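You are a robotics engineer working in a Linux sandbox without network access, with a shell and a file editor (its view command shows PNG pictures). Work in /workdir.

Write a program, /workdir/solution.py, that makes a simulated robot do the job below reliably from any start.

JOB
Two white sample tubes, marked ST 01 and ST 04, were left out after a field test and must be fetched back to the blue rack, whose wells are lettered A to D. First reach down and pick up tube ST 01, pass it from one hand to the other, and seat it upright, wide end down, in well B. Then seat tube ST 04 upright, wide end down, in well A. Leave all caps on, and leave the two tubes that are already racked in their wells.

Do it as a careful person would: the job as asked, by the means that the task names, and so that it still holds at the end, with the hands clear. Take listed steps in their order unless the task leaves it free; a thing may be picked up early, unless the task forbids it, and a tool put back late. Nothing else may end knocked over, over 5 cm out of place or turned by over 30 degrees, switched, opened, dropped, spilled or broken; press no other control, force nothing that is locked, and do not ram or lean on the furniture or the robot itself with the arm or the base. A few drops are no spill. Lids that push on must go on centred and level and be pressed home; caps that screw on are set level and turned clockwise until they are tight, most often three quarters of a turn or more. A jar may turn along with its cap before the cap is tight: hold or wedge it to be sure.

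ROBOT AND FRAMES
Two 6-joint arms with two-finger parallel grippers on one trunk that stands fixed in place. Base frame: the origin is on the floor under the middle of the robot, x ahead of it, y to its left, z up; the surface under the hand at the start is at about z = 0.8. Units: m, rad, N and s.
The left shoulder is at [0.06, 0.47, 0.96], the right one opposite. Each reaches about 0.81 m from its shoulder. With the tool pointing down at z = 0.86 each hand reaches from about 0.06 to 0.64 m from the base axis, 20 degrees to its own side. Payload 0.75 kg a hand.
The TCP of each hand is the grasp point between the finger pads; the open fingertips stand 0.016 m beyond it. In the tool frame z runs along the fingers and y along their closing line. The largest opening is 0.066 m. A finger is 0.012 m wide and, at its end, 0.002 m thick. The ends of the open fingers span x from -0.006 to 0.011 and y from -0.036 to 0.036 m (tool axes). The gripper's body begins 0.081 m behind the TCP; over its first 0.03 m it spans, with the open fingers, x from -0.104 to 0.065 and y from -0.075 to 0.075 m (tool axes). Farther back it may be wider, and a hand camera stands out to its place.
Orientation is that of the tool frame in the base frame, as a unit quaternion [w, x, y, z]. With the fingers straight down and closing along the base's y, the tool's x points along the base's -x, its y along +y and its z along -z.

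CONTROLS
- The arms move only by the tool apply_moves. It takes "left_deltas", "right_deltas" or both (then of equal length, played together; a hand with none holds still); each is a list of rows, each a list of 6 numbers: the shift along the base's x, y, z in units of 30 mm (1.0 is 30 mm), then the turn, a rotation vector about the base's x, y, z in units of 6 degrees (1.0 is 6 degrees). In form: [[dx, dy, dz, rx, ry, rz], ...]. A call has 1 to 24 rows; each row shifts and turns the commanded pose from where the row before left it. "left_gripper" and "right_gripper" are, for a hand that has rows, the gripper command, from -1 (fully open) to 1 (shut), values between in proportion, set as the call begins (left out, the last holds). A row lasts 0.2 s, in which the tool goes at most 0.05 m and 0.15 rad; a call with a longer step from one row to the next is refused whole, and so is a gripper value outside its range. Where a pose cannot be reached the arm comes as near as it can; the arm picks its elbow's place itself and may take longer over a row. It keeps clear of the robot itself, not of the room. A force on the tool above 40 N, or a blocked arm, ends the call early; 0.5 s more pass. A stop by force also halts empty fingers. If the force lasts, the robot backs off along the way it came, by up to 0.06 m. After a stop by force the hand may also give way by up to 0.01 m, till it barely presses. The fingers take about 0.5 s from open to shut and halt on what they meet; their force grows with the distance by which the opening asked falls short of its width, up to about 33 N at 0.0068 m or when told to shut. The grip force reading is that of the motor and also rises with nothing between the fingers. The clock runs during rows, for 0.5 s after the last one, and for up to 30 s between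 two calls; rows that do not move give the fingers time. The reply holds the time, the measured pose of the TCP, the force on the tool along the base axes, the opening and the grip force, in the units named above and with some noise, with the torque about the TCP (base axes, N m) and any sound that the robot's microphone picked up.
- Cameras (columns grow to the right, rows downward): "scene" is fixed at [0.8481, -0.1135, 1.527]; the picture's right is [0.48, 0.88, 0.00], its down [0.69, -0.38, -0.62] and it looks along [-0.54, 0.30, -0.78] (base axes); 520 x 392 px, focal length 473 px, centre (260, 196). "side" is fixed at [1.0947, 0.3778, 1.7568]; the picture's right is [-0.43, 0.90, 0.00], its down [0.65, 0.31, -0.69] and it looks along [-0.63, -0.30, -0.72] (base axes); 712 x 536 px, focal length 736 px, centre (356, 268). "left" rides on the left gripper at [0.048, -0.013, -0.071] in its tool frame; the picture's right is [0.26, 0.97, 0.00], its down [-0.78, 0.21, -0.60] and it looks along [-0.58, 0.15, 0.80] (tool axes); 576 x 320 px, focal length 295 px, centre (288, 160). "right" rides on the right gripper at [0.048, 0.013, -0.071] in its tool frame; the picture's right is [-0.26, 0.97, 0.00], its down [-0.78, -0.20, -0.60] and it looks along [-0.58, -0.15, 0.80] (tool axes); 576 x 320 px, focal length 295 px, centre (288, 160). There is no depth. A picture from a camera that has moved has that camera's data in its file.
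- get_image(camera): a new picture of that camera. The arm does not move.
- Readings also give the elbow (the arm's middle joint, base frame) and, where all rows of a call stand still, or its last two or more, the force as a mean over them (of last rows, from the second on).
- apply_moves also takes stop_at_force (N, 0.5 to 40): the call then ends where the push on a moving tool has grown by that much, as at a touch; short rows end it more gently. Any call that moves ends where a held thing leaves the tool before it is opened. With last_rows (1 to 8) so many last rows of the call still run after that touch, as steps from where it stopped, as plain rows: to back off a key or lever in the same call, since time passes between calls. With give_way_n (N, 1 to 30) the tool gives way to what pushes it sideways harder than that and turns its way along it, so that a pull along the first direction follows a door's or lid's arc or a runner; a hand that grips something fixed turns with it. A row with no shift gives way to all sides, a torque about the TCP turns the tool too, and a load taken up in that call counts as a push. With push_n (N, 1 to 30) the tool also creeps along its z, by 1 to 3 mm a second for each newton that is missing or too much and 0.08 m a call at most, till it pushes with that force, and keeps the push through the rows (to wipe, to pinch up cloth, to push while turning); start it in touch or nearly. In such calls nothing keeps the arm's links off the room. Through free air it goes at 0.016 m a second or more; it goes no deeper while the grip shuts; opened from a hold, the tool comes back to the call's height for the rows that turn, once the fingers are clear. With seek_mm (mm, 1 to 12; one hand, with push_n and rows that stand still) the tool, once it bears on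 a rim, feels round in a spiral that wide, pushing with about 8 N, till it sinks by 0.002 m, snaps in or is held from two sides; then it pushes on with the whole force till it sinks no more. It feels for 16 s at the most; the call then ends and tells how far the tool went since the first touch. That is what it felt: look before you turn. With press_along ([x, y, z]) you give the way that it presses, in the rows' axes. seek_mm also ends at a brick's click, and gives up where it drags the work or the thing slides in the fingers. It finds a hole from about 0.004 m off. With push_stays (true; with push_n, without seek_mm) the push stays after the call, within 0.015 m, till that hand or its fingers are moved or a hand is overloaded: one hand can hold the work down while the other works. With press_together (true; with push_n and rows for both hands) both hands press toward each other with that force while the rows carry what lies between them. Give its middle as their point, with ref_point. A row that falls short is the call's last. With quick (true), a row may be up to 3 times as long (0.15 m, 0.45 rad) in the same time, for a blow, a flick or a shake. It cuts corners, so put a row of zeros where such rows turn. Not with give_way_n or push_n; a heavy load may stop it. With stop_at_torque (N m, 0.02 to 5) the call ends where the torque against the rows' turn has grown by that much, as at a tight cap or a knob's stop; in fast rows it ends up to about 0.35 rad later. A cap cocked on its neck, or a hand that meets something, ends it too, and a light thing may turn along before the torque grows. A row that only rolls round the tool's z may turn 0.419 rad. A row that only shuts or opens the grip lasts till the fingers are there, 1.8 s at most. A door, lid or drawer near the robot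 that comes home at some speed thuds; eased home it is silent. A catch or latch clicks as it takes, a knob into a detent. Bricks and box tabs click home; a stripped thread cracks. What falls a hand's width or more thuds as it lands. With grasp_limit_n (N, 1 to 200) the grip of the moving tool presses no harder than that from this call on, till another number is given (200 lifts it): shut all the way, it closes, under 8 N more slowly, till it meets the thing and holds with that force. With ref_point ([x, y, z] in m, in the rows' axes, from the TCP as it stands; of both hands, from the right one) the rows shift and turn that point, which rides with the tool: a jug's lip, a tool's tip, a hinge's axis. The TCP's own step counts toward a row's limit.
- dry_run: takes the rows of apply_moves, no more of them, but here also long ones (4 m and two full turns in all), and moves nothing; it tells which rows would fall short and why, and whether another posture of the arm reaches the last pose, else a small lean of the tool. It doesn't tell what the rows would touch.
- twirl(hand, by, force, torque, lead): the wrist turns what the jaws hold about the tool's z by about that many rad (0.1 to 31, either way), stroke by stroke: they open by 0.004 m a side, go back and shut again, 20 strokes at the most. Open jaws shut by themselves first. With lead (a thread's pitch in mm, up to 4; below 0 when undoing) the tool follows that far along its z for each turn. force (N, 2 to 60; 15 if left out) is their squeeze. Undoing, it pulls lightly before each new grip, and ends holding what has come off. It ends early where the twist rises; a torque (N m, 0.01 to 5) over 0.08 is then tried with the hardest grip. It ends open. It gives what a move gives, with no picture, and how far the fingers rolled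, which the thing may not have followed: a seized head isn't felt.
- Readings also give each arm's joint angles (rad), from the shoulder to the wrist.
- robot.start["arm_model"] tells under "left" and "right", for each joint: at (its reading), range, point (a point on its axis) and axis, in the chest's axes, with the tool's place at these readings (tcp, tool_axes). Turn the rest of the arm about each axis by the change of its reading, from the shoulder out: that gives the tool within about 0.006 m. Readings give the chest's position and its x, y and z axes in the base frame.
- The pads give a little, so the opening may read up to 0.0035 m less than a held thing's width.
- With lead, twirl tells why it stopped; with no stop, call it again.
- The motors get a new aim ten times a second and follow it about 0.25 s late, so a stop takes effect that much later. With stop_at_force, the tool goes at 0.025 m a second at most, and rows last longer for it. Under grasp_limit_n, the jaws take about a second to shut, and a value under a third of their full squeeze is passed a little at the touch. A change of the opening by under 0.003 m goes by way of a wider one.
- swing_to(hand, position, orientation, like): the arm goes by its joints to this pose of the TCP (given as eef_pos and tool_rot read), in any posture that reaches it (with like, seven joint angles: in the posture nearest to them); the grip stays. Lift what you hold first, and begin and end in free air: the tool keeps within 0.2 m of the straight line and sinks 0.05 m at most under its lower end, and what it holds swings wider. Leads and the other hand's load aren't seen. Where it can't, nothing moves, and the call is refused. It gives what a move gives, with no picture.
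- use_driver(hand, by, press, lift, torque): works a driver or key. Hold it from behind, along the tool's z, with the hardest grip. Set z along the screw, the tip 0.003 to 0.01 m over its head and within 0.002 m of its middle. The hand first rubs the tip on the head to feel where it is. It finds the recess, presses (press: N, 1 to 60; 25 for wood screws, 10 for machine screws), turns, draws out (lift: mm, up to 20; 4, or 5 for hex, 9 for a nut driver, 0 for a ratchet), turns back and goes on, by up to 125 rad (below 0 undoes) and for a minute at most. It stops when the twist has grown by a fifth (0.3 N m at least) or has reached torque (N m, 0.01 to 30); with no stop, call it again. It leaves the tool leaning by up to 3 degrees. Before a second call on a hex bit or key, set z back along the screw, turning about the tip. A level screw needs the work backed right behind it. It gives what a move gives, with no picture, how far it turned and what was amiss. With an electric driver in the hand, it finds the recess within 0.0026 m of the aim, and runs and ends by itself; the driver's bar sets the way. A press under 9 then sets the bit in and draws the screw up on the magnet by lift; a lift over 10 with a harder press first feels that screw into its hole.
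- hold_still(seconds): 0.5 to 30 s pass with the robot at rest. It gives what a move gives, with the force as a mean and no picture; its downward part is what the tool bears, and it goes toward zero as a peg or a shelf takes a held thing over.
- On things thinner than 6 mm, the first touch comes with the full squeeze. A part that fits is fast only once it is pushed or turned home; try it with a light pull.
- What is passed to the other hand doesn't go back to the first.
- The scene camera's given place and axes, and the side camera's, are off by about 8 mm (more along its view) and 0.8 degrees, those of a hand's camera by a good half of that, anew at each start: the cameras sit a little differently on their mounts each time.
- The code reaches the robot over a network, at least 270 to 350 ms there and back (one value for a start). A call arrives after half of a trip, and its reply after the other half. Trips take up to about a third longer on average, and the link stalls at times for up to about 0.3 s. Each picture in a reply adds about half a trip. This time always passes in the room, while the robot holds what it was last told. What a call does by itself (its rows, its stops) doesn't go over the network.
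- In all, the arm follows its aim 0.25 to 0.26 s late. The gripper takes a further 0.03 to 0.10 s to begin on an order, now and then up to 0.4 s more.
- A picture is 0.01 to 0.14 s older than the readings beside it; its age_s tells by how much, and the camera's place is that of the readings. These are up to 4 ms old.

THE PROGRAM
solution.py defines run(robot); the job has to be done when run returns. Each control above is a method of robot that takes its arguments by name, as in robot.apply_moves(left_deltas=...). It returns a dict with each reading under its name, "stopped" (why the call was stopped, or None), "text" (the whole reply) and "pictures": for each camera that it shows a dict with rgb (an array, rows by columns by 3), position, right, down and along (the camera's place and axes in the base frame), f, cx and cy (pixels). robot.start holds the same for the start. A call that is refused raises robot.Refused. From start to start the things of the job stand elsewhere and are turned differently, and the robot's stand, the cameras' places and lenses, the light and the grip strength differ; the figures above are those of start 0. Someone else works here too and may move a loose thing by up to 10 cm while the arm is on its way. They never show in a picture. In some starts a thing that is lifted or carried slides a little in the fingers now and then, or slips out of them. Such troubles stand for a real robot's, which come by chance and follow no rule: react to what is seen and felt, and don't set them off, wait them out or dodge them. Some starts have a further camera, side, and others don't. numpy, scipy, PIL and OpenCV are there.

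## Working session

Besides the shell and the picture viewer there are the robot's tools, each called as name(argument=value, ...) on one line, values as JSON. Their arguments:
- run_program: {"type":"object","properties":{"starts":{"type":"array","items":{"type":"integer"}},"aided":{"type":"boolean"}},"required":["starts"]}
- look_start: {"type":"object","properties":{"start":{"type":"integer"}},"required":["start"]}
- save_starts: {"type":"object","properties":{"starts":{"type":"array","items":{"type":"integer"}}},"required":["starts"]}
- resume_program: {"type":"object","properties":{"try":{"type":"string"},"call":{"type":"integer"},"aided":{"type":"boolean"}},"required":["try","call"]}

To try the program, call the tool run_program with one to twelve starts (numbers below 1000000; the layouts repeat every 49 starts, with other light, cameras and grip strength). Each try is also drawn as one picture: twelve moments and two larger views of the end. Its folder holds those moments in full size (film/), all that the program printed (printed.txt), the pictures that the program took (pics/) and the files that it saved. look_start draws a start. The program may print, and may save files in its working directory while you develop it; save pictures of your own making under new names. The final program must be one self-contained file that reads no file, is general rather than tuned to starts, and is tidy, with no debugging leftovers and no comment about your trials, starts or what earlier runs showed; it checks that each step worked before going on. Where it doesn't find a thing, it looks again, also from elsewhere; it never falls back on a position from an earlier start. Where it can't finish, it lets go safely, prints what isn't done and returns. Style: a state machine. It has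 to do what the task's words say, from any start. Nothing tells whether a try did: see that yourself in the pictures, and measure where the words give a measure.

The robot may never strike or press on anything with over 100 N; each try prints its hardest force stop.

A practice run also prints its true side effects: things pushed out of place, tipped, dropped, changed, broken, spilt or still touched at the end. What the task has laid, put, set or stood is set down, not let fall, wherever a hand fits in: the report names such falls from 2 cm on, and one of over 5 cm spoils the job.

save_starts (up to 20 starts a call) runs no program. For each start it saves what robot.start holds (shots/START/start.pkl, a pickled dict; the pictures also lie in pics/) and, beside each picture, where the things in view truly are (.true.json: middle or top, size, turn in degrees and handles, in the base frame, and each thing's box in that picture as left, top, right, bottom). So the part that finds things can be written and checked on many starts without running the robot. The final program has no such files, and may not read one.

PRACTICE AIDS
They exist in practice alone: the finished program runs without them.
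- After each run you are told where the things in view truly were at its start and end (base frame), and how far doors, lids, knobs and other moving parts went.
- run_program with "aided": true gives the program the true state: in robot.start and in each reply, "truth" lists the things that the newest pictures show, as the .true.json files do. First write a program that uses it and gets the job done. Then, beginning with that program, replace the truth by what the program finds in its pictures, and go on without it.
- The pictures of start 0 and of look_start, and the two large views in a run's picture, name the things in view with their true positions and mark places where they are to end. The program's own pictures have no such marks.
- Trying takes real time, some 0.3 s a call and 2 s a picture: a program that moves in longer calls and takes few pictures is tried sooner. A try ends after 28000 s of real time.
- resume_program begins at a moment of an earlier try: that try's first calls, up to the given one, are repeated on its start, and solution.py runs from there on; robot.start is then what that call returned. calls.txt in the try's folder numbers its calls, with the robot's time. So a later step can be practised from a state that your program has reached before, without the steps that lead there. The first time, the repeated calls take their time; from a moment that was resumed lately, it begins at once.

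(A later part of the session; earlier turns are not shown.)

```bash
cd /workdir; cat > dev/summ.py <<'E'
import pickle, json, glob, os, sys
import numpy as np
for s in range(60):
    if not os.path.exists(f'shots/{s}/start.pkl'): continue
    d=pickle.load(open(f'shots/{s}/start.pkl','rb'))
    cams=list(d['pictures'])
    T={}
    for f in glob.glob(f'shots/{s}/pics/*.true.json'):
        for t in json.load(open(f))['things']:
            k=(t['name'],tuple(t.get('centre',t.get('top'))))
            T[k]=t
    tubes=[(k[1][:2],t['yaw'],t['tilt']) for k,t in T.items() if k[0]=='sample tube' and k[1][2]<0.9]
    A=[k[1] for k in T if k[0]=='rack well A']
    print(s,len(cams),np.round(d['left_eef_pos'],2),np.round(d['right_eef_pos'],2),tubes,A)
E
python3 dev/summ.py; python3 - <<'E'
from PIL import Image
import os
os.chdir('/workdir')
for n,rng in enumerate([range(0,12),range(12,24)]):
    W=Image.new('RGB',(520*4,392*3))
    for i,s in enumerate(rng):
        W.paste(Image.open(f'shots/{s}/pics/000_scene.png').resize((520,392)),((i%4)*520,(i//4)*392))
    W.save(f'dev/m{n}.png')
E
```

```text
0 4 [0.37 0.29 1.04] [ 0.34 -0.09  1.04] [((0.517, 0.24), 175.0, 0), ((0.442, 0.076), 172.0, 0)] [(0.534, -0.016, 0.808)]
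1 4 [0.29 0.2  1.1 ] [ 0.34 -0.11  1.  ] [((0.577, 0.164), 166.0, 0), ((0.355, 0.085), 123.0, 0)] [(0.534, -0.016, 0.808)]
2 4 [0.31 0.16 1.1 ] [ 0.34 -0.08  1.04] [((0.539, 0.145), 32.0, 0), ((0.466, 0.069), -77.0, 1)] [(0.534, -0.016, 0.808)]
3 4 [0.3  0.74 0.99] [ 0.33 -0.12  1.  ] [((0.579, 0.148), 119.0, 0), ((0.316, 0.088), -82.0, 0)] [(0.534, -0.016, 0.808)]
4 4 [0.37 0.32 1.09] [ 0.29 -0.02  1.05] [((0.524, 0.271), -168.0, 0), ((0.292, 0.188), 36.0, 0)] [(0.534, -0.016, 0.808)]
5 4 [0.27 0.77 1.1 ] [ 0.35 -0.06  1.  ] [((0.631, 0.284), 175.0, 0), ((0.483, 0.167), -134.0, 0)] [(0.584, -0.016, 0.808)]
6 4 [0.33 0.26 1.11] [ 0.34 -0.11  1.03] [((0.543, 0.276), -87.0, 0), ((0.421, 0.048), -29.0, 0)] [(0.584, -0.016, 0.808)]
7 4 [0.3  0.19 1.11] [ 0.35 -0.08  1.  ] [((0.616, 0.197), -58.0, 0), ((0.449, 0.069), 141.0, 0)] [(0.534, -0.016, 0.808)]
8 4 [0.34 0.25 1.06] [ 0.28 -0.07  1.07] [((0.635, 0.196), -86.0, 0), ((0.435, 0.148), 39.0, 0)] [(0.534, -0.016, 0.808)]
9 4 [0.3  0.19 1.08] [ 0.29 -0.05  1.07] [((0.533, 0.168), -137.0, 0), ((0.397, 0.129), 73.0, 0)] [(0.534, -0.016, 0.808)]
10 4 [0.35 0.23 1.08] [ 0.29 -0.05  1.04] [((0.497, 0.234), 90.0, 0), ((0.339, 0.079), -44.0, 0)] [(0.534, -0.066, 0.808)]
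11 4 [0.3  0.18 1.08] [ 0.28 -0.08  1.08] [((0.496, 0.265), -71.0, 0), ((0.29, 0.082), -61.0, 0)] [(0.534, -0.066, 0.808)]
12 4 [0.29 0.76 1.09] [ 0.34 -0.1   1.  ] [((0.641, 0.208), 103.0, 0), ((0.441, 0.118), 2.0, 0)] [(0.534, -0.016, 0.808)]
13 4 [0.37 0.19 1.03] [ 0.28 -0.08  1.07] [((0.569, 0.131), -21.0, 0), ((0.351, 0.021), 111.0, 0)] [(0.534, -0.016, 0.808)]
14 4 [0.3  0.19 1.13] [ 0.28 -0.08  1.06] [((0.61, 0.195), -163.0, 0), ((0.437, 0.048), 19.0, 0)] [(0.534, -0.016, 0.808)]
15 4 [0.35 0.22 1.06] [ 0.34 -0.08  1.  ] [((0.579, 0.117), 127.0, 0), ((0.308, 0.057), 32.0, 0)] [(0.534, -0.016, 0.808)]
16 4 [0.3  0.74 0.99] [ 0.34 -0.08  1.04] [((0.542, 0.174), 143.0, 0), ((0.437, 0.029), 43.0, 0)] [(0.534, -0.016, 0.808)]
17 4 [0.29 0.2  1.12] [ 0.33 -0.12  1.  ] [((0.496, 0.174), 68.0, 0), ((0.366, 0.044), 166.0, 0)] [(0.534, -0.016, 0.808)]
18 4 [0.19 0.71 1.12] [ 0.35 -0.04  1.  ] [((0.622, 0.342), -89.0, 0), ((0.402, 0.227), -57.0, 0)] [(0.534, 0.034, 0.808)]
19 4 [0.31 0.17 1.12] [ 0.34 -0.1   1.03] [((0.51, 0.222), 123.0, 0), ((0.349, 0.107), 89.0, 0)] [(0.534, -0.066, 0.808)]
20 4 [0.3  0.75 1.07] [ 0.28 -0.07  1.06] [((0.541, 0.165), 103.0, 0), ((0.442, 0.07), 126.0, 0)] [(0.534, -0.016, 0.808)]
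21 4 [0.27 0.77 1.1 ] [ 0.35 -0.07  1.  ] [((0.572, 0.225), 4.0, 0), ((0.423, 0.138), 34.0, 0)] [(0.534, 0.034, 0.808)]
22 4 [0.37 0.2  1.03] [ 0.34 -0.1   1.03] [((0.56, 0.172), 16.0, 0), ((0.434, 0.119), 45.0, 0)] [(0.534, -0.016, 0.808)]
23 4 [0.37 0.35 1.04] [0.29 0.   1.  ] [((0.5, 0.312), -42.0, 0), ((0.321, 0.19), -76.0, 0)] [(0.534, 0.034, 0.808)]
24 4 [0.35 0.24 1.06] [ 0.29 -0.04  1.05] [((0.502, 0.311), 154.0, 0), ((0.335, 0.112), -67.0, 0)] [(0.534, 0.034, 0.808)]
25 4 [0.27 0.77 1.07] [ 0.35 -0.06  1.03] [((0.565, 0.272), 66.0, 0), ((0.447, 0.171), 89.0, 0)] [(0.584, -0.016, 0.808)]
26 4 [0.25 0.77 1.05] [ 0.29 -0.05  1.07] [((0.525, 0.319), -173.0, 0), ((0.387, 0.104), -132.0, 0)] [(0.534, -0.016, 0.808)]
27 4 [0.38 0.4  1.05] [ 0.35 -0.03  1.  ] [((0.594, 0.365), -4.0, 0), ((0.396, 0.169), -144.0, 0)] [(0.534, 0.034, 0.808)]
28 4 [0.44 0.38 1.03] [ 0.28 -0.07  1.08] [((0.679, 0.244), -26.0, 0), ((0.444, 0.193), 99.0, 0)] [(0.584, 0.034, 0.808)]
29 4 [0.41 0.31 1.07] [ 0.34 -0.09  1.03] [((0.57, 0.232), 12.0, 0), ((0.402, 0.137), -174.0, 0)] [(0.584, -0.066, 0.808)]
30 4 [0.35 0.22 1.05] [ 0.34 -0.08  1.  ] [((0.63, 0.161), -41.0, 0), ((0.415, 0.081), -115.0, 0)] [(0.584, -0.016, 0.808)]
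31 4 [0.38 0.28 1.09] [ 0.29 -0.02  1.07] [((0.493, 0.281), -125.0, 0), ((0.274, 0.144), -43.0, 0)] [(0.534, -0.016, 0.808)]
32 4 [0.26 0.77 1.06] [ 0.35 -0.05  1.  ] [((0.592, 0.305), 66.0, 0), ((0.425, 0.087), 75.0, 0)] [(0.534, -0.016, 0.808)]
33 4 [0.33 0.26 1.13] [ 0.35 -0.01  1.  ] [((0.555, 0.364), -47.0, 0), ((0.424, 0.301), 55.0, 0)] [(0.584, 0.034, 0.808)]
34 4 [0.26 0.77 1.11] [ 0.35 -0.07  1.03] [((0.547, 0.328), 107.0, 0), ((0.455, 0.124), -165.0, 0)] [(0.584, -0.016, 0.808)]
35 4 [0.29 0.2  1.11] [ 0.28 -0.06  1.08] [((0.521, 0.17), 17.0, 0), ((0.334, 0.081), 92.0, 0)] [(0.534, -0.016, 0.808)]
36 4 [0.45 0.35 1.02] [ 0.28 -0.06  1.05] [((0.591, 0.321), -33.0, 0), ((0.426, 0.141), -177.0, 0)] [(0.534, -0.016, 0.808)]
37 4 [0.31 0.17 1.11] [ 0.33 -0.12  1.  ] [((0.602, 0.168), -46.0, 0), ((0.385, 0.051), -43.0, 0)] [(0.584, -0.016, 0.808)]
38 4 [0.36 0.32 1.08] [0.29 0.   1.04] [((0.544, 0.348), 130.0, 0), ((0.448, 0.189), 115.0, 0)] [(0.584, 0.034, 0.808)]
39 4 [0.26 0.78 1.07] [ 0.29 -0.04  1.05] [((0.607, 0.299), 106.0, 0), ((0.373, 0.166), -105.0, 0)] [(0.534, -0.016, 0.808)]
40 4 [0.35 0.28 1.11] [ 0.28 -0.08  1.08] [((0.548, 0.295), 17.0, 0), ((0.442, 0.116), 19.0, 0)] [(0.584, -0.016, 0.808)]
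41 4 [0.21 0.69 1.12] [ 0.35 -0.05  1.  ] [((0.607, 0.241), -85.0, 0), ((0.421, 0.092), -86.0, 0)] [(0.534, 0.034, 0.808)]
42 4 [0.37 0.33 1.09] [ 0.35 -0.01  1.  ] [((0.543, 0.293), 82.0, 0), ((0.363, 0.165), 150.0, 0)] [(0.584, 0.034, 0.808)]
43 4 [0.3  0.75 1.06] [ 0.34 -0.11  1.  ] [((0.568, 0.171), 50.0, 0), ((0.362, 0.036), -65.0, 0)] [(0.534, -0.016, 0.808)]
44 4 [0.45 0.35 1.04] [ 0.35 -0.01  1.  ] [((0.505, 0.308), -82.0, 0), ((0.305, 0.14), -109.0, 0)] [(0.534, 0.034, 0.808)]
45 4 [0.35 0.31 1.05] [ 0.28 -0.06  1.07] [((0.556, 0.218), 25.0, 0), ((0.416, 0.185), 141.0, 0)] [(0.534, 0.034, 0.808)]
46 4 [0.38 0.29 1.07] [ 0.35 -0.06  1.  ] [((0.614, 0.289), -93.0, 0), ((0.407, 0.156), -159.0, 0)] [(0.584, -0.016, 0.808)]
47 4 [0.29 0.21 1.12] [ 0.27 -0.09  1.07] [((0.549, 0.171), -81.0, 0), ((0.338, 0.088), 129.0, 0)] [(0.584, -0.016, 0.808)]
48 4 [0.38 0.28 1.09] [ 0.29 -0.04  1.05] [((0.589, 0.294), -170.0, 0), ((0.358, 0.146), -5.0, 0)] [(0.534, -0.016, 0.808)]
49 4 [0.3  0.19 1.13] [ 0.34 -0.1   1.  ] [((0.517, 0.24), 175.0, 0), ((0.442, 0.076), 172.0, 0)] [(0.534, -0.016, 0.808)]
50 4 [0.3  0.75 1.06] [ 0.33 -0.13  1.  ] [((0.577, 0.164), 166.0, 0), ((0.355, 0.085), 123.0, 0)] [(0.534, -0.016, 0.808)]
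51 4 [0.3  0.18 1.1 ] [ 0.34 -0.09  1.  ] [((0.539, 0.145), 32.0, 0), ((0.466, 0.069), -77.0, 1)] [(0.534, -0.016, 0.808)]
52 4 [0.3  0.75 1.08] [ 0.28 -0.08  1.08] [((0.579, 0.148), 119.0, 0), ((0.316, 0.088), -82.0, 0)] [(0.534, -0.016, 0.808)]
53 4 [0.37 0.35 1.06] [ 0.29 -0.04  1.06] [((0.524, 0.271), -168.0, 0), ((0.292, 0.188), 36.0, 0)] [(0.534, -0.016, 0.808)]
54 4 [0.27 0.77 1.06] [ 0.34 -0.09  1.  ] [((0.631, 0.284), 175.0, 0), ((0.483, 0.167), -134.0, 0)] [(0.584, -0.016, 0.808)]
55 4 [0.28 0.76 1.01] [ 0.34 -0.08  1.02] [((0.543, 0.276), -87.0, 0), ((0.421, 0.048), -29.0, 0)] [(0.584, -0.016, 0.808)]
56 4 [0.29 0.75 1.07] [ 0.27 -0.09  1.05] [((0.616, 0.197), -58.0, 0), ((0.449, 0.069), 141.0, 0)] [(0.534, -0.016, 0.808)]
57 4 [0.3  0.2  1.11] [ 0.35 -0.06  1.  ] [((0.635, 0.196), -86.0, 0), ((0.435, 0.148), 39.0, 0)] [(0.534, -0.016, 0.808)]
58 4 [0.29 0.75 0.99] [ 0.33 -0.11  1.  ] [((0.533, 0.168), -137.0, 0), ((0.397, 0.129), 73.0, 0)] [(0.534, -0.016, 0.808)]
59 4 [0.32 0.16 1.07] [ 0.28 -0.06  1.06] [((0.497, 0.234), 90.0, 0), ((0.339, 0.079), -44.0, 0)] [(0.534, -0.066, 0.808)]
```

View /workdir/dev/m0.png

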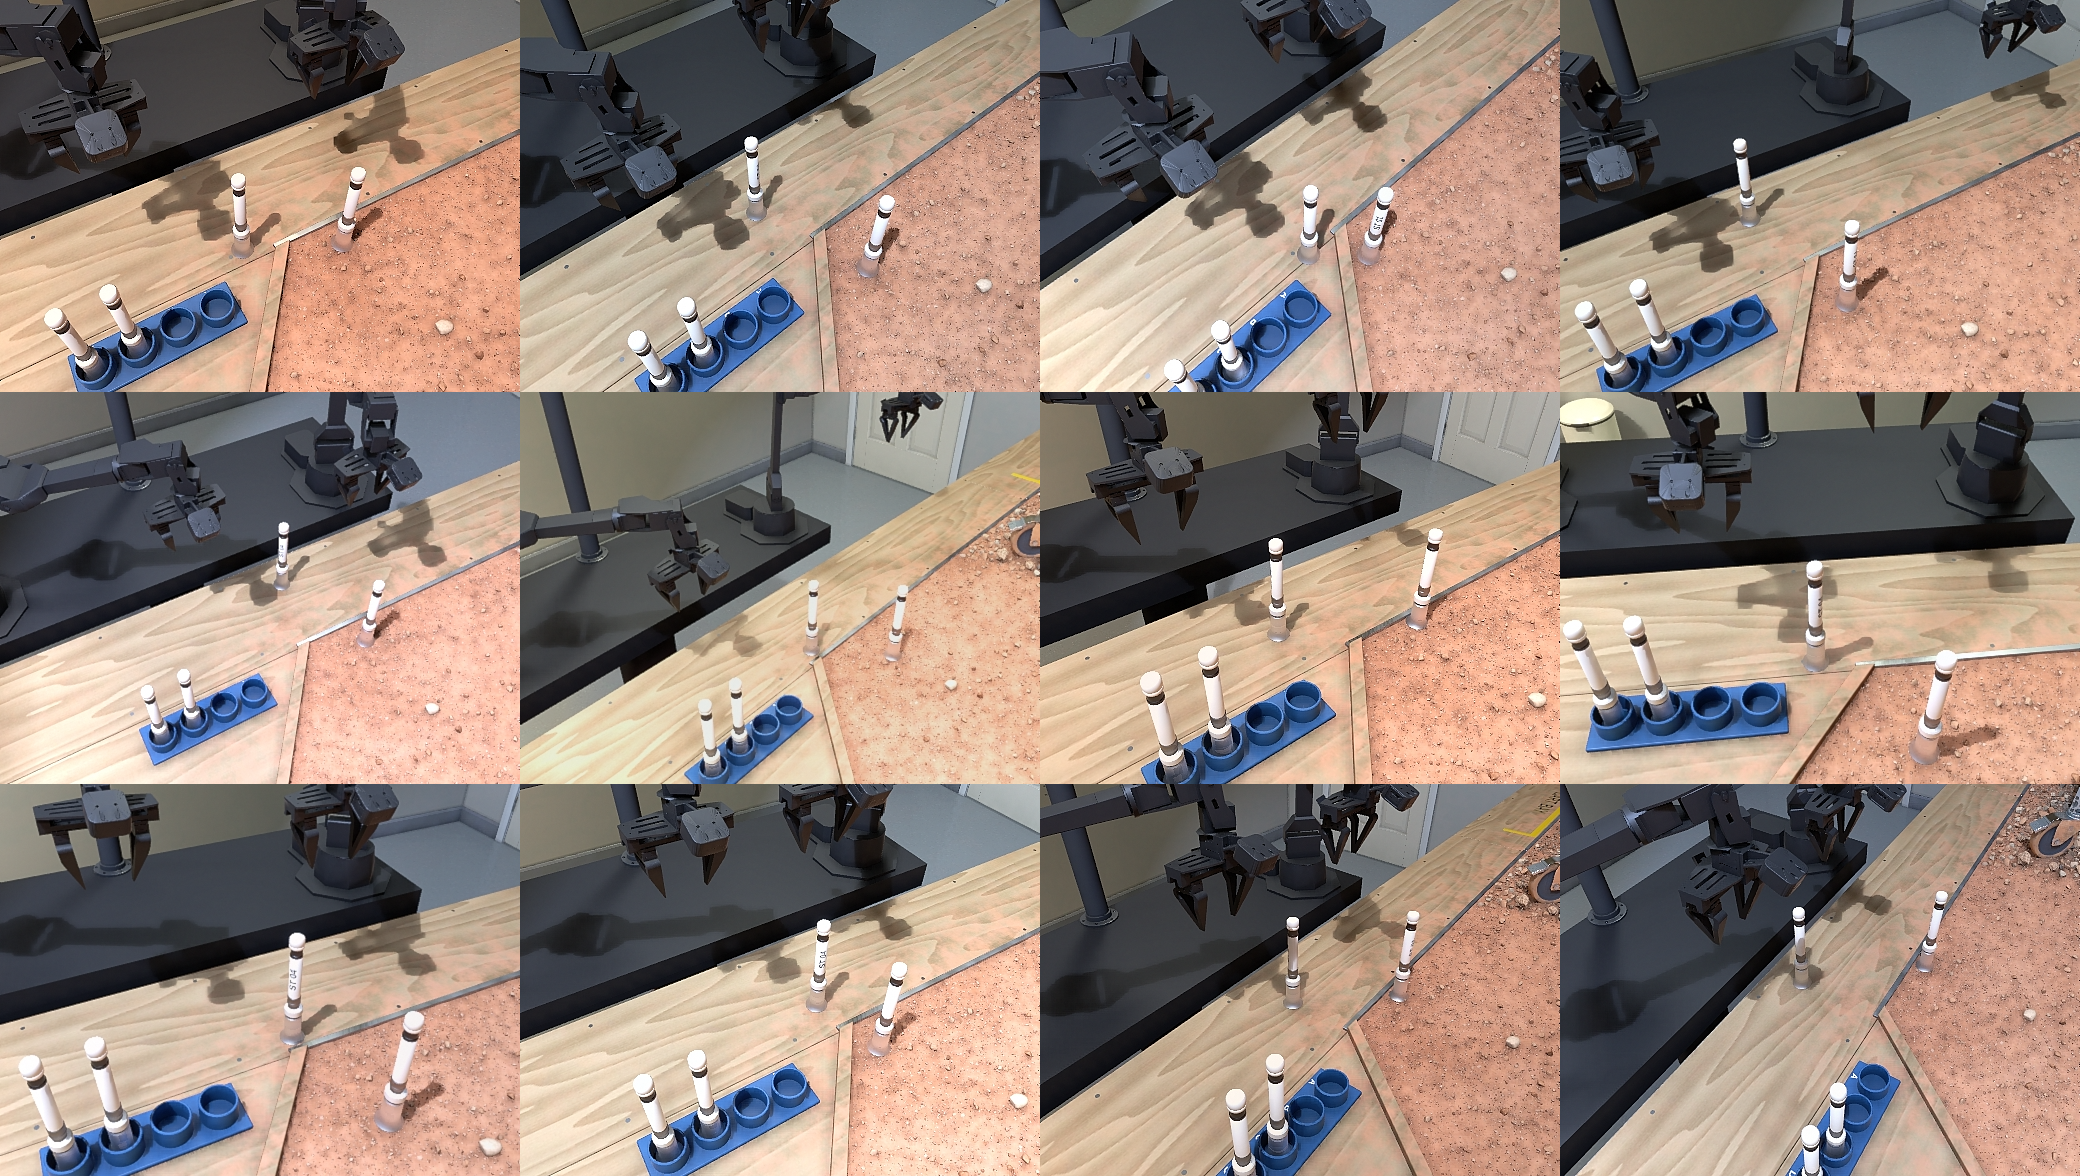

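```bash
cd /workdir; python3 - <<'E'
from PIL import Image
import os,pickle
os.chdir('/workdir')
W=Image.new('RGB',(712*3,536*3))
for i,s in enumerate(range(1,10)):
    W.paste(Image.open(f'shots/{s}/pics/000_side.png').resize((712,536)),((i%3)*712,(i//3)*536))
W.save(f'dev/m0.png')
W=Image.new('RGB',(576*4,320*4))
for i,s in enumerate(range(0,8)):
    W.paste(Image.open(f'shots/{s}/pics/000_left.png').resize((576,320)),((i%2)*1152,(i//2)*320))
    W.paste(Image.open(f'shots/{s}/pics/000_right.png').resize((576,320)),((i%2)*1152+576,(i//2)*320))
W.save(f'dev/m1.png')
for s in range(60):
    d=pickle.load(open(f'shots/{s}/start.pkl','rb'))
    print(s,[(c,p['rgb'].shape[:2],p['f'],list(map(float,p['position'].round(2))) if c in('scene','side') else '') for c,p in d['pictures'].items()])
E
```

```text
0 [('scene', (392, 520), 473.2, [0.85, -0.11, 1.53]), ('right', (320, 576), 294.6, ''), ('left', (320, 576), 294.6, ''), ('side', (536, 712), 736.3, [1.09, 0.38, 1.76])]
1 [('scene', (392, 520), 456.0, [0.79, -0.21, 1.52]), ('right', (320, 576), 294.6, ''), ('left', (320, 576), 294.6, ''), ('side', (536, 712), 736.3, [0.43, 0.55, 1.52])]
2 [('scene', (392, 520), 483.5, [0.72, -0.22, 1.56]), ('right', (320, 576), 294.6, ''), ('left', (320, 576), 294.6, ''), ('side', (536, 712), 736.3, [0.82, -0.7, 2.17])]
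3 [('scene', (392, 520), 486.5, [0.97, -0.13, 1.51]), ('right', (320, 576), 294.6, ''), ('left', (320, 576), 294.6, ''), ('side', (536, 712), 706.9, [0.78, 0.94, 1.52])]
4 [('scene', (392, 520), 538.5, [1.02, -0.25, 1.81]), ('right', (320, 576), 294.6, ''), ('left', (320, 576), 294.6, ''), ('side', (536, 712), 715.8, [0.68, 0.43, 1.6])]
5 [('scene', (392, 520), 538.5, [1.09, -0.55, 1.68]), ('right', (320, 576), 294.6, ''), ('left', (320, 576), 294.6, ''), ('side', (536, 712), 590.4, [1.11, 0.22, 1.62])]
6 [('scene', (392, 520), 460.5, [0.94, -0.28, 1.38]), ('right', (320, 576), 294.6, ''), ('left', (320, 576), 294.6, ''), ('side', (536, 712), 736.3, [0.76, 0.64, 1.38])]
7 [('scene', (392, 520), 538.5, [0.98, 0.02, 1.45]), ('right', (320, 576), 294.6, ''), ('left', (320, 576), 294.6, ''), ('side', (536, 712), 685.8, [0.62, -0.54, 1.34])]
8 [('scene', (392, 520), 519.7, [0.98, -0.16, 1.41]), ('right', (320, 576), 294.6, ''), ('left', (320, 576), 294.6, ''), ('side', (536, 712), 706.2, [0.85, 0.5, 1.4])]
9 [('scene', (392, 520), 466.5, [0.85, -0.22, 1.46]), ('right', (320, 576), 294.6, ''), ('left', (320, 576), 294.6, ''), ('side', (536, 712), 736.3, [0.99, 0.57, 1.69])]
10 [('scene', (392, 520), 454.0, [0.77, -0.46, 1.39]), ('right', (320, 576), 294.6, ''), ('left', (320, 576), 294.6, ''), ('side', (536, 712), 736.3, [0.75, 0.92, 1.57])]
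11 [('scene', (392, 520), 443.5, [0.66, -0.44, 1.51]), ('right', (320, 576), 294.6, ''), ('left', (320, 576), 294.6, ''), ('side', (536, 712), 719.3, [0.8, 0.42, 1.51])]
12 [('scene', (392, 520), 427.6, [0.94, -0.23, 1.51]), ('right', (320, 576), 294.6, ''), ('left', (320, 576), 294.6, ''), ('side', (536, 712), 549.7, [1.08, 0.56, 1.58])]
13 [('scene', (392, 520), 519.3, [0.72, -0.41, 1.43]), ('right', (320, 576), 294.6, ''), ('left', (320, 576), 294.6, ''), ('side', (536, 712), 710.4, [0.91, 0.21, 1.43])]
14 [('scene', (392, 520), 476.7, [0.96, -0.27, 1.35]), ('right', (320, 576), 294.6, ''), ('left', (320, 576), 294.6, ''), ('side', (536, 712), 736.3, [0.92, 0.44, 1.35])]
15 [('scene', (392, 520), 538.5, [0.97, 0.43, 1.82]), ('right', (320, 576), 294.6, ''), ('left', (320, 576), 294.6, ''), ('side', (536, 712), 655.0, [0.97, -0.11, 1.37])]
16 [('scene', (392, 520), 538.5, [1.12, 0.4, 2.02]), ('right', (320, 576), 294.6, ''), ('left', (320, 576), 294.6, ''), ('side', (536, 712), 736.3, [0.53, 0.84, 1.74])]
17 [('scene', (392, 520), 538.5, [0.92, 0.2, 1.44]), ('right', (320, 576), 294.6, ''), ('left', (320, 576), 294.6, ''), ('side', (536, 712), 623.1, [0.61, -0.32, 1.58])]
18 [('scene', (392, 520), 364.7, [0.74, -0.15, 1.7]), ('right', (320, 576), 294.6, ''), ('left', (320, 576), 294.6, ''), ('side', (536, 712), 736.3, [1.02, -0.51, 2.3])]
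19 [('scene', (392, 520), 538.5, [1.28, -0.57, 2.02]), ('right', (320, 576), 294.6, ''), ('left', (320, 576), 294.6, ''), ('side', (536, 712), 605.0, [0.82, -0.27, 1.51])]
20 [('scene', (392, 520), 538.5, [1.09, -0.41, 1.75]), ('right', (320, 576), 294.6, ''), ('left', (320, 576), 294.6, ''), ('side', (536, 712), 736.3, [1.61, -0.21, 1.99])]
21 [('scene', (392, 520), 371.1, [0.75, -0.31, 1.49]), ('right', (320, 576), 294.6, ''), ('left', (320, 576), 294.6, ''), ('side', (536, 712), 556.1, [1.03, 0.71, 1.49])]
22 [('scene', (392, 520), 538.5, [1.02, -0.45, 1.69]), ('right', (320, 576), 294.6, ''), ('left', (320, 576), 294.6, ''), ('side', (536, 712), 736.3, [1.09, 0.45, 1.69])]
23 [('scene', (392, 520), 508.0, [0.99, 0.09, 1.37]), ('right', (320, 576), 294.6, ''), ('left', (320, 576), 294.6, ''), ('side', (536, 712), 736.3, [1.0, -0.62, 2.13])]
24 [('scene', (392, 520), 538.5, [0.92, -0.65, 1.54]), ('right', (320, 576), 294.6, ''), ('left', (320, 576), 294.6, ''), ('side', (536, 712), 686.0, [0.99, 0.04, 1.37])]
25 [('scene', (392, 520), 484.7, [1.13, -0.08, 1.42]), ('right', (320, 576), 294.6, ''), ('left', (320, 576), 294.6, ''), ('side', (536, 712), 554.9, [1.05, 0.84, 1.42])]
26 [('scene', (392, 520), 538.5, [1.17, -0.18, 1.84]), ('right', (320, 576), 294.6, ''), ('left', (320, 576), 294.6, ''), ('side', (536, 712), 532.2, [1.03, 0.48, 1.61])]
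27 [('scene', (392, 520), 499.1, [1.02, -0.09, 1.37]), ('right', (320, 576), 294.6, ''), ('left', (320, 576), 294.6, ''), ('side', (536, 712), 652.2, [0.81, 0.59, 1.47])]
28 [('scene', (392, 520), 478.5, [0.86, -0.25, 1.47]), ('right', (320, 576), 294.6, ''), ('left', (320, 576), 294.6, ''), ('side', (536, 712), 736.3, [0.89, 0.6, 1.38])]
29 [('scene', (392, 520), 538.5, [0.93, 0.28, 1.53]), ('right', (320, 576), 294.6, ''), ('left', (320, 576), 294.6, ''), ('side', (536, 712), 736.3, [1.3, -0.35, 1.53])]
30 [('scene', (392, 520), 458.5, [0.89, -0.13, 1.51]), ('right', (320, 576), 294.6, ''), ('left', (320, 576), 294.6, ''), ('side', (536, 712), 736.3, [1.27, -0.28, 2.15])]
31 [('scene', (392, 520), 456.4, [0.74, -0.44, 1.4]), ('right', (320, 576), 294.6, ''), ('left', (320, 576), 294.6, ''), ('side', (536, 712), 736.3, [0.35, 0.75, 1.44])]
32 [('scene', (392, 520), 479.6, [1.0, -0.22, 1.42]), ('right', (320, 576), 294.6, ''), ('left', (320, 576), 294.6, ''), ('side', (536, 712), 736.3, [0.76, -0.42, 1.95])]
33 [('scene', (392, 520), 436.1, [0.87, -0.25, 1.45]), ('right', (320, 576), 294.6, ''), ('left', (320, 576), 294.6, ''), ('side', (536, 712), 736.3, [0.34, 0.79, 1.39])]
34 [('scene', (392, 520), 329.1, [0.7, -0.29, 1.63]), ('right', (320, 576), 294.6, ''), ('left', (320, 576), 294.6, ''), ('side', (536, 712), 622.0, [-0.09, 0.78, 1.63])]
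35 [('scene', (392, 520), 538.5, [1.2, -0.22, 1.61]), ('right', (320, 576), 294.6, ''), ('left', (320, 576), 294.6, ''), ('side', (536, 712), 717.5, [0.74, 0.27, 1.58])]
36 [('scene', (392, 520), 538.5, [1.09, -0.16, 1.82]), ('right', (320, 576), 294.6, ''), ('left', (320, 576), 294.6, ''), ('side', (536, 712), 666.5, [0.21, -0.37, 1.56])]
37 [('scene', (392, 520), 469.0, [0.68, -0.29, 1.59]), ('right', (320, 576), 294.6, ''), ('left', (320, 576), 294.6, ''), ('side', (536, 712), 736.3, [1.13, 0.31, 1.74])]
38 [('scene', (392, 520), 480.7, [0.96, -0.07, 1.46]), ('right', (320, 576), 294.6, ''), ('left', (320, 576), 294.6, ''), ('side', (536, 712), 694.3, [0.82, 0.57, 1.46])]
39 [('scene', (392, 520), 449.7, [0.95, -0.05, 1.62]), ('right', (320, 576), 294.6, ''), ('left', (320, 576), 294.6, ''), ('side', (536, 712), 591.2, [-0.19, 0.69, 1.62])]
40 [('scene', (392, 520), 468.3, [0.99, -0.21, 1.38]), ('right', (320, 576), 294.6, ''), ('left', (320, 576), 294.6, ''), ('side', (536, 712), 736.3, [1.04, 0.63, 1.74])]
41 [('scene', (392, 520), 418.1, [0.9, 0.56, 1.67]), ('right', (320, 576), 294.6, ''), ('left', (320, 576), 294.6, ''), ('side', (536, 712), 499.6, [0.72, -0.32, 1.54])]
42 [('scene', (392, 520), 458.1, [0.97, -0.04, 1.45]), ('right', (320, 576), 294.6, ''), ('left', (320, 576), 294.6, ''), ('side', (536, 712), 736.3, [0.98, 0.48, 1.85])]
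43 [('scene', (392, 520), 400.7, [0.97, 0.33, 1.69]), ('right', (320, 576), 294.6, ''), ('left', (320, 576), 294.6, ''), ('side', (536, 712), 736.3, [-0.26, 0.9, 1.95])]
44 [('scene', (392, 520), 538.5, [1.1, -0.04, 1.78]), ('right', (320, 576), 294.6, ''), ('left', (320, 576), 294.6, ''), ('side', (536, 712), 675.7, [0.78, 0.43, 1.53])]
45 [('scene', (392, 520), 523.8, [0.77, 0.37, 1.54]), ('right', (320, 576), 294.6, ''), ('left', (320, 576), 294.6, ''), ('side', (536, 712), 736.3, [1.22, -0.07, 1.64])]
46 [('scene', (392, 520), 457.1, [0.84, -0.25, 1.52]), ('right', (320, 576), 294.6, ''), ('left', (320, 576), 294.6, ''), ('side', (536, 712), 736.3, [1.2, 0.19, 1.77])]
47 [('scene', (392, 520), 447.8, [0.91, -0.36, 1.35]), ('right', (320, 576), 294.6, ''), ('left', (320, 576), 294.6, ''), ('side', (536, 712), 736.3, [0.94, 0.41, 1.88])]
48 [('scene', (392, 520), 479.5, [0.88, -0.27, 1.45]), ('right', (320, 576), 294.6, ''), ('left', (320, 576), 294.6, ''), ('side', (536, 712), 736.3, [0.89, 0.83, 1.66])]
49 [('scene', (392, 520), 538.5, [1.04, -0.45, 1.67]), ('right', (320, 576), 294.6, ''), ('left', (320, 576), 294.6, ''), ('side', (536, 712), 736.3, [0.82, 0.13, 1.57])]
50 [('scene', (392, 520), 389.7, [0.93, 0.52, 1.69]), ('right', (320, 576), 294.6, ''), ('left', (320, 576), 294.6, ''), ('side', (536, 712), 560.6, [0.86, -0.25, 1.52])]
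51 [('scene', (392, 520), 505.6, [0.96, -0.24, 1.32]), ('right', (320, 576), 294.6, ''), ('left', (320, 576), 294.6, ''), ('side', (536, 712), 736.3, [0.35, -0.58, 1.32])]
52 [('scene', (392, 520), 458.0, [0.95, -0.06, 1.59]), ('right', (320, 576), 294.6, ''), ('left', (320, 576), 294.6, ''), ('side', (536, 712), 736.3, [1.3, 0.54, 1.82])]
53 [('scene', (392, 520), 429.6, [0.84, -0.18, 1.51]), ('right', (320, 576), 294.6, ''), ('left', (320, 576), 294.6, ''), ('side', (536, 712), 736.3, [0.78, 0.49, 1.51])]
54 [('scene', (392, 520), 356.8, [0.73, -0.33, 1.57]), ('right', (320, 576), 294.6, ''), ('left', (320, 576), 294.6, ''), ('side', (536, 712), 736.3, [1.46, -0.09, 2.24])]
55 [('scene', (392, 520), 495.5, [1.04, -0.09, 1.53]), ('right', (320, 576), 294.6, ''), ('left', (320, 576), 294.6, ''), ('side', (536, 712), 736.3, [0.48, 0.85, 1.75])]
56 [('scene', (392, 520), 487.5, [1.01, -0.1, 1.54]), ('right', (320, 576), 294.6, ''), ('left', (320, 576), 294.6, ''), ('side', (536, 712), 560.8, [0.88, 0.6, 1.72])]
57 [('scene', (392, 520), 538.5, [0.79, -0.69, 1.7]), ('right', (320, 576), 294.6, ''), ('left', (320, 576), 294.6, ''), ('side', (536, 712), 736.3, [1.06, 0.09, 1.37])]
58 [('scene', (392, 520), 538.5, [1.26, -0.12, 1.79]), ('right', (320, 576), 294.6, ''), ('left', (320, 576), 294.6, ''), ('side', (536, 712), 555.0, [0.98, 0.53, 1.64])]
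59 [('scene', (392, 520), 508.0, [0.85, 0.09, 1.57]), ('right', (320, 576), 294.6, ''), ('left', (320, 576), 294.6, ''), ('side', (536, 712), 736.3, [1.57, -0.36, 1.79])]
```

View /workdir/dev/m0.png

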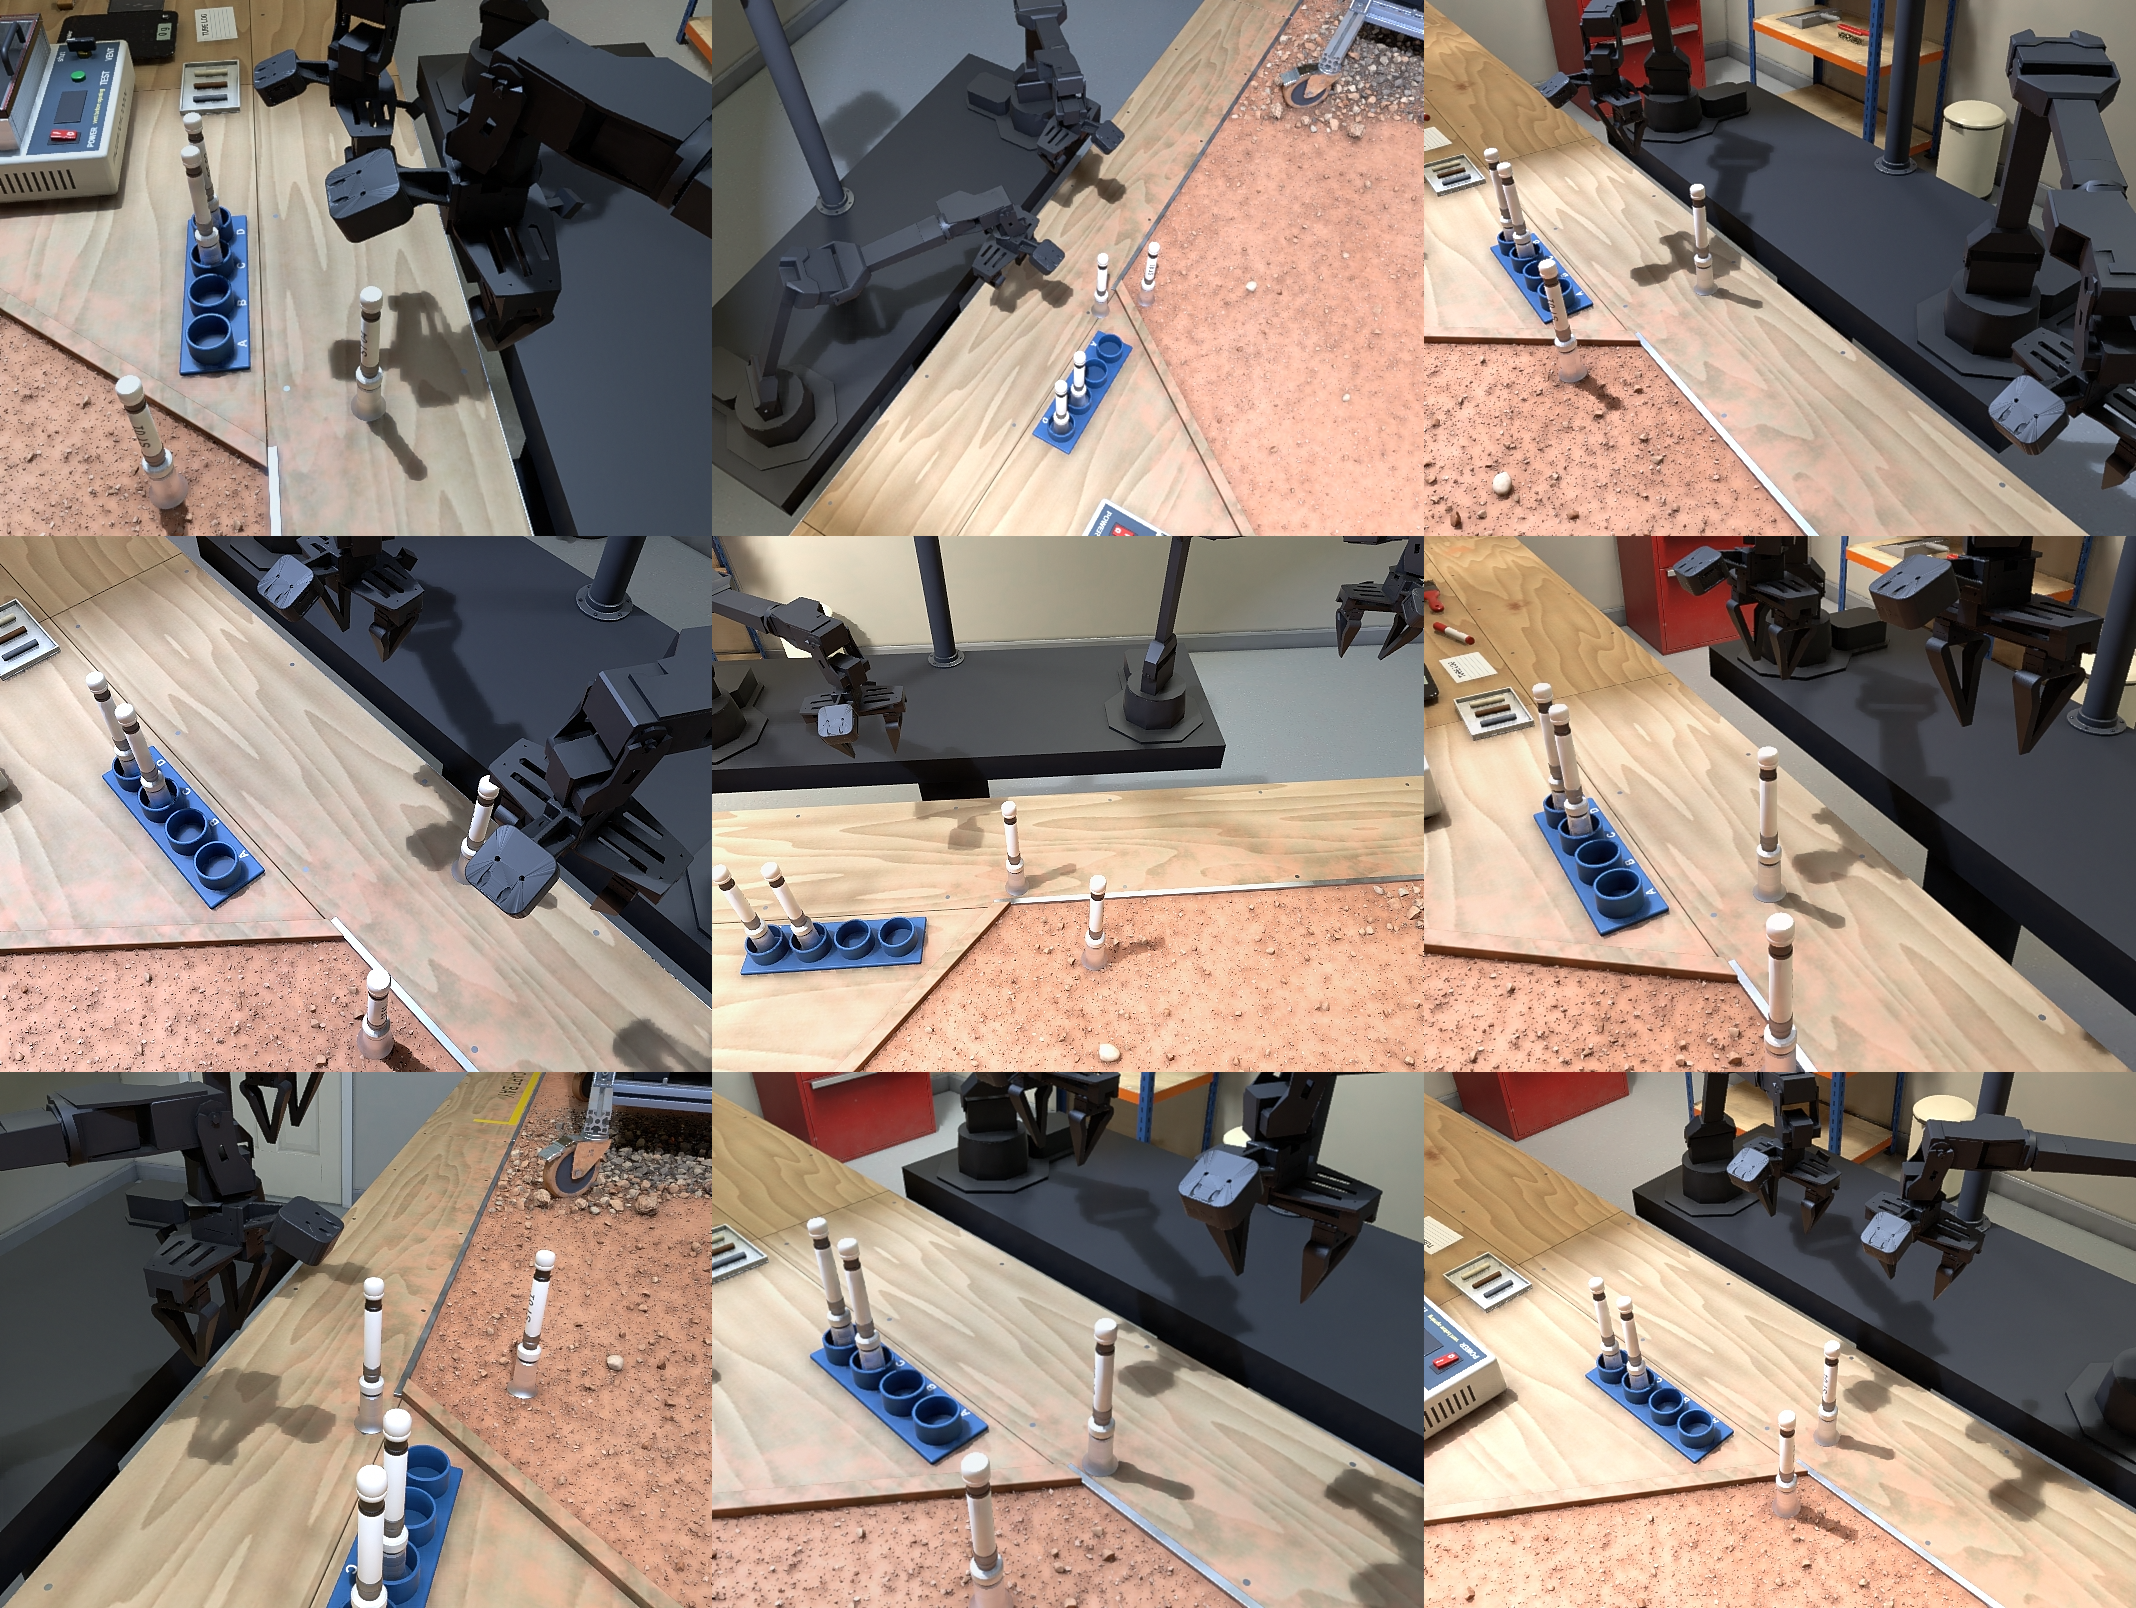

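View /workdir/dev/m1.png

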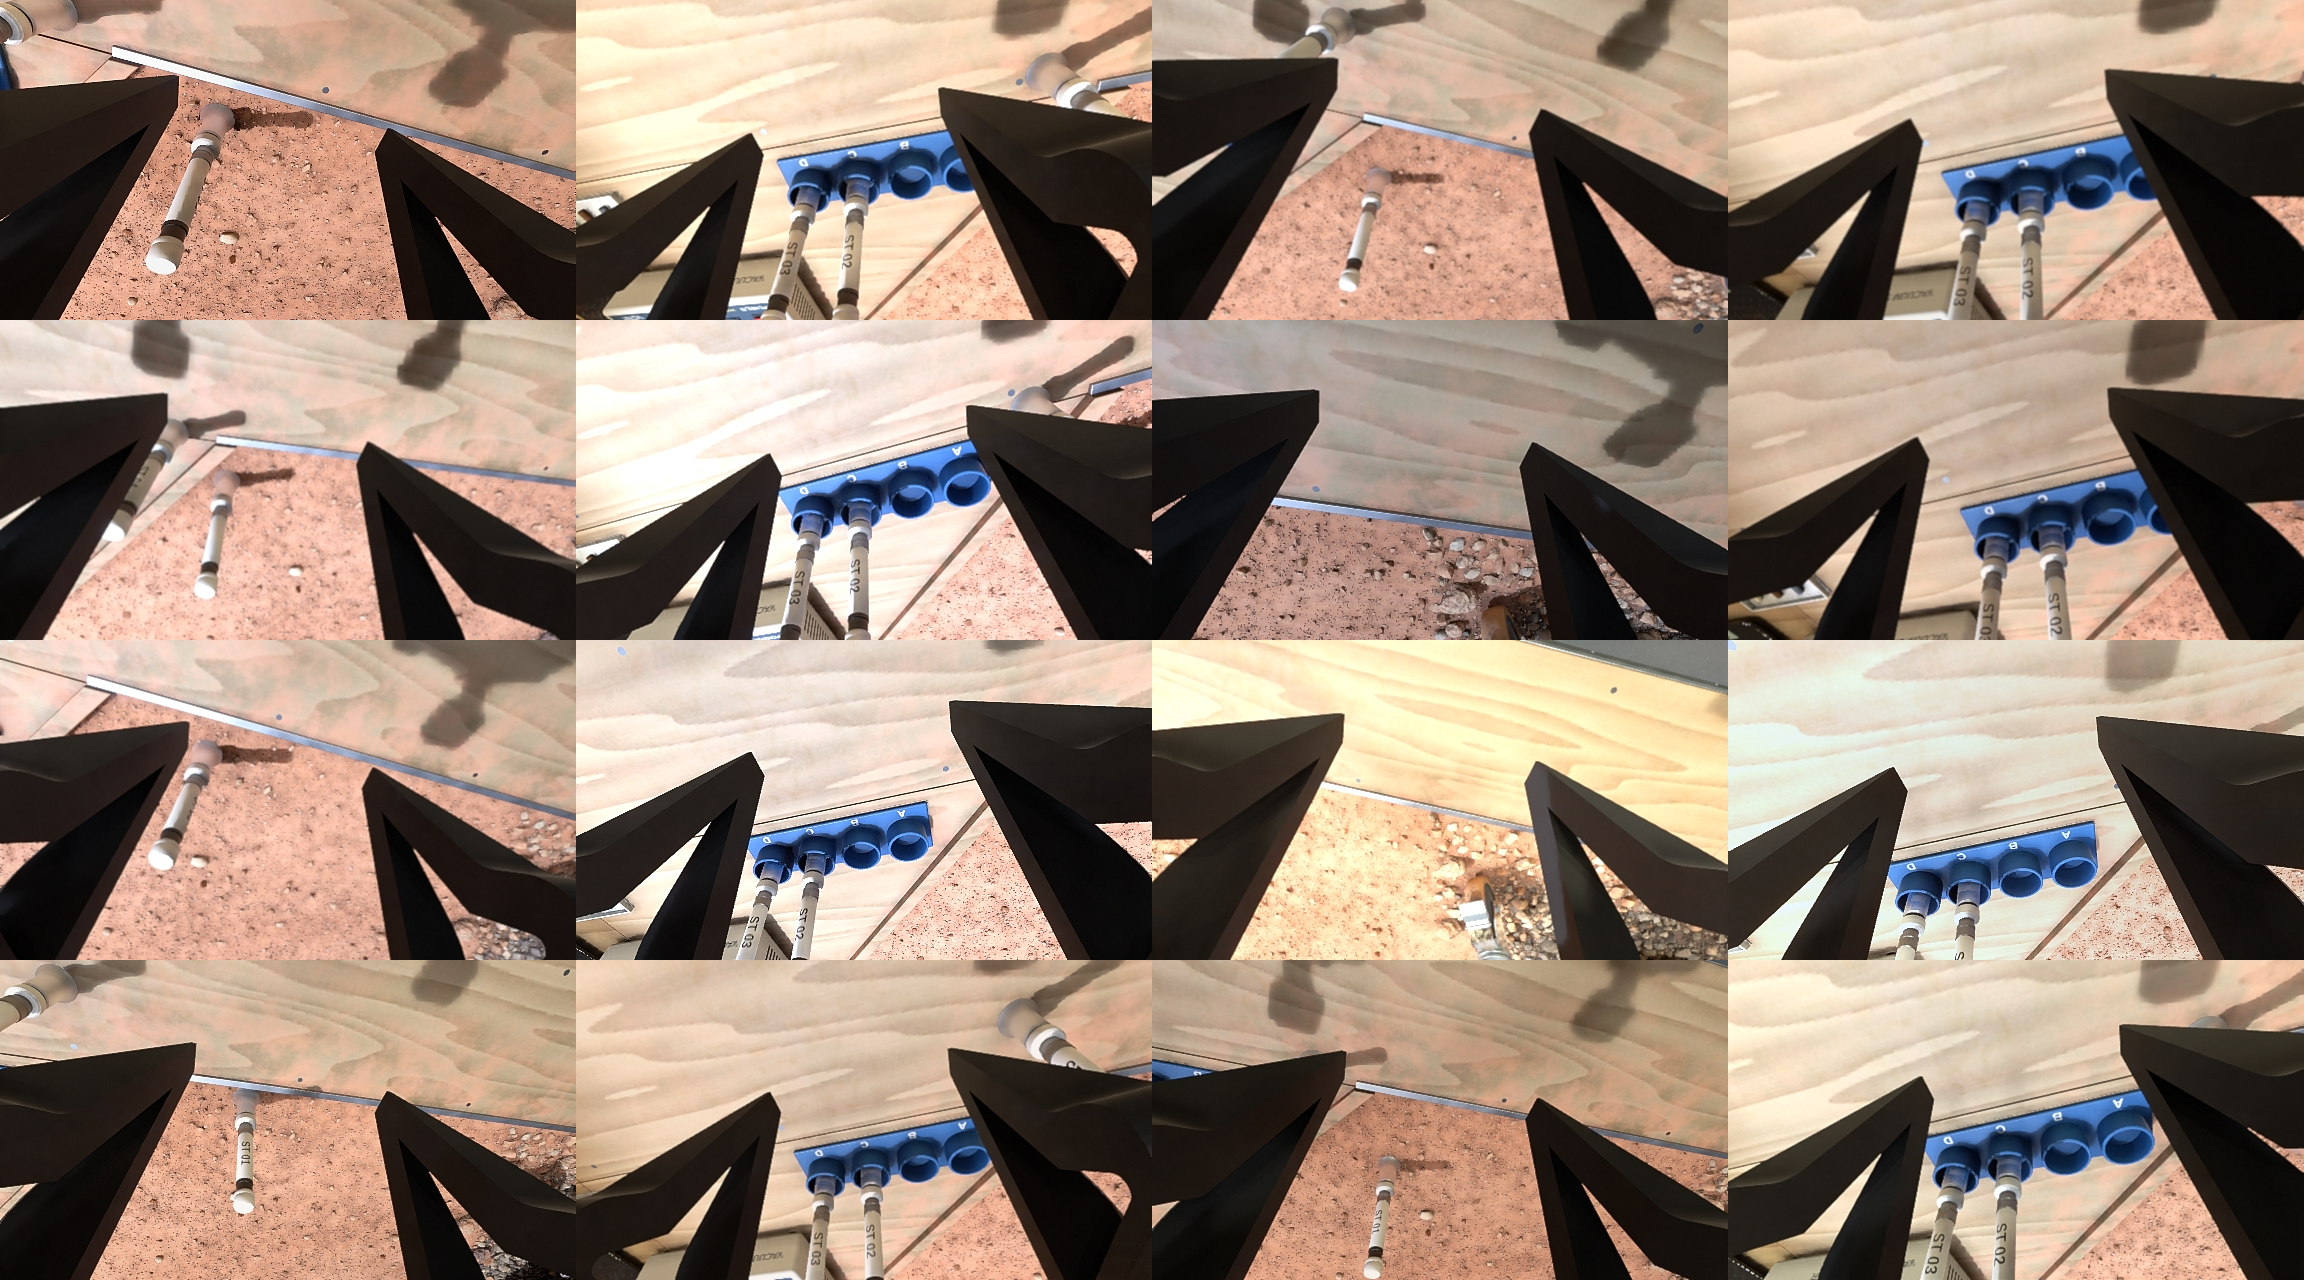

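```bash
cd /workdir; python3 - <<'E'
from PIL import Image
import json
W=Image.new('RGB',(1600,900))
a=Image.open('shots/8/pics/000_side.png').crop((350,230,440,420)).resize((426,900),Image.BICUBIC)
W.paste(a,(0,0))
a=Image.open('shots/7/pics/000_side.png').crop((490,160,570,340)).resize((400,900),Image.BICUBIC)
W.paste(a,(430,0))
a=Image.open('shots/6/pics/000_side.png').crop((90,170,280,410)).resize((712,900),Image.BICUBIC)
W.paste(a,(840,0))
W.save('dev/m0.png')
E
```

```text
(no output)
```

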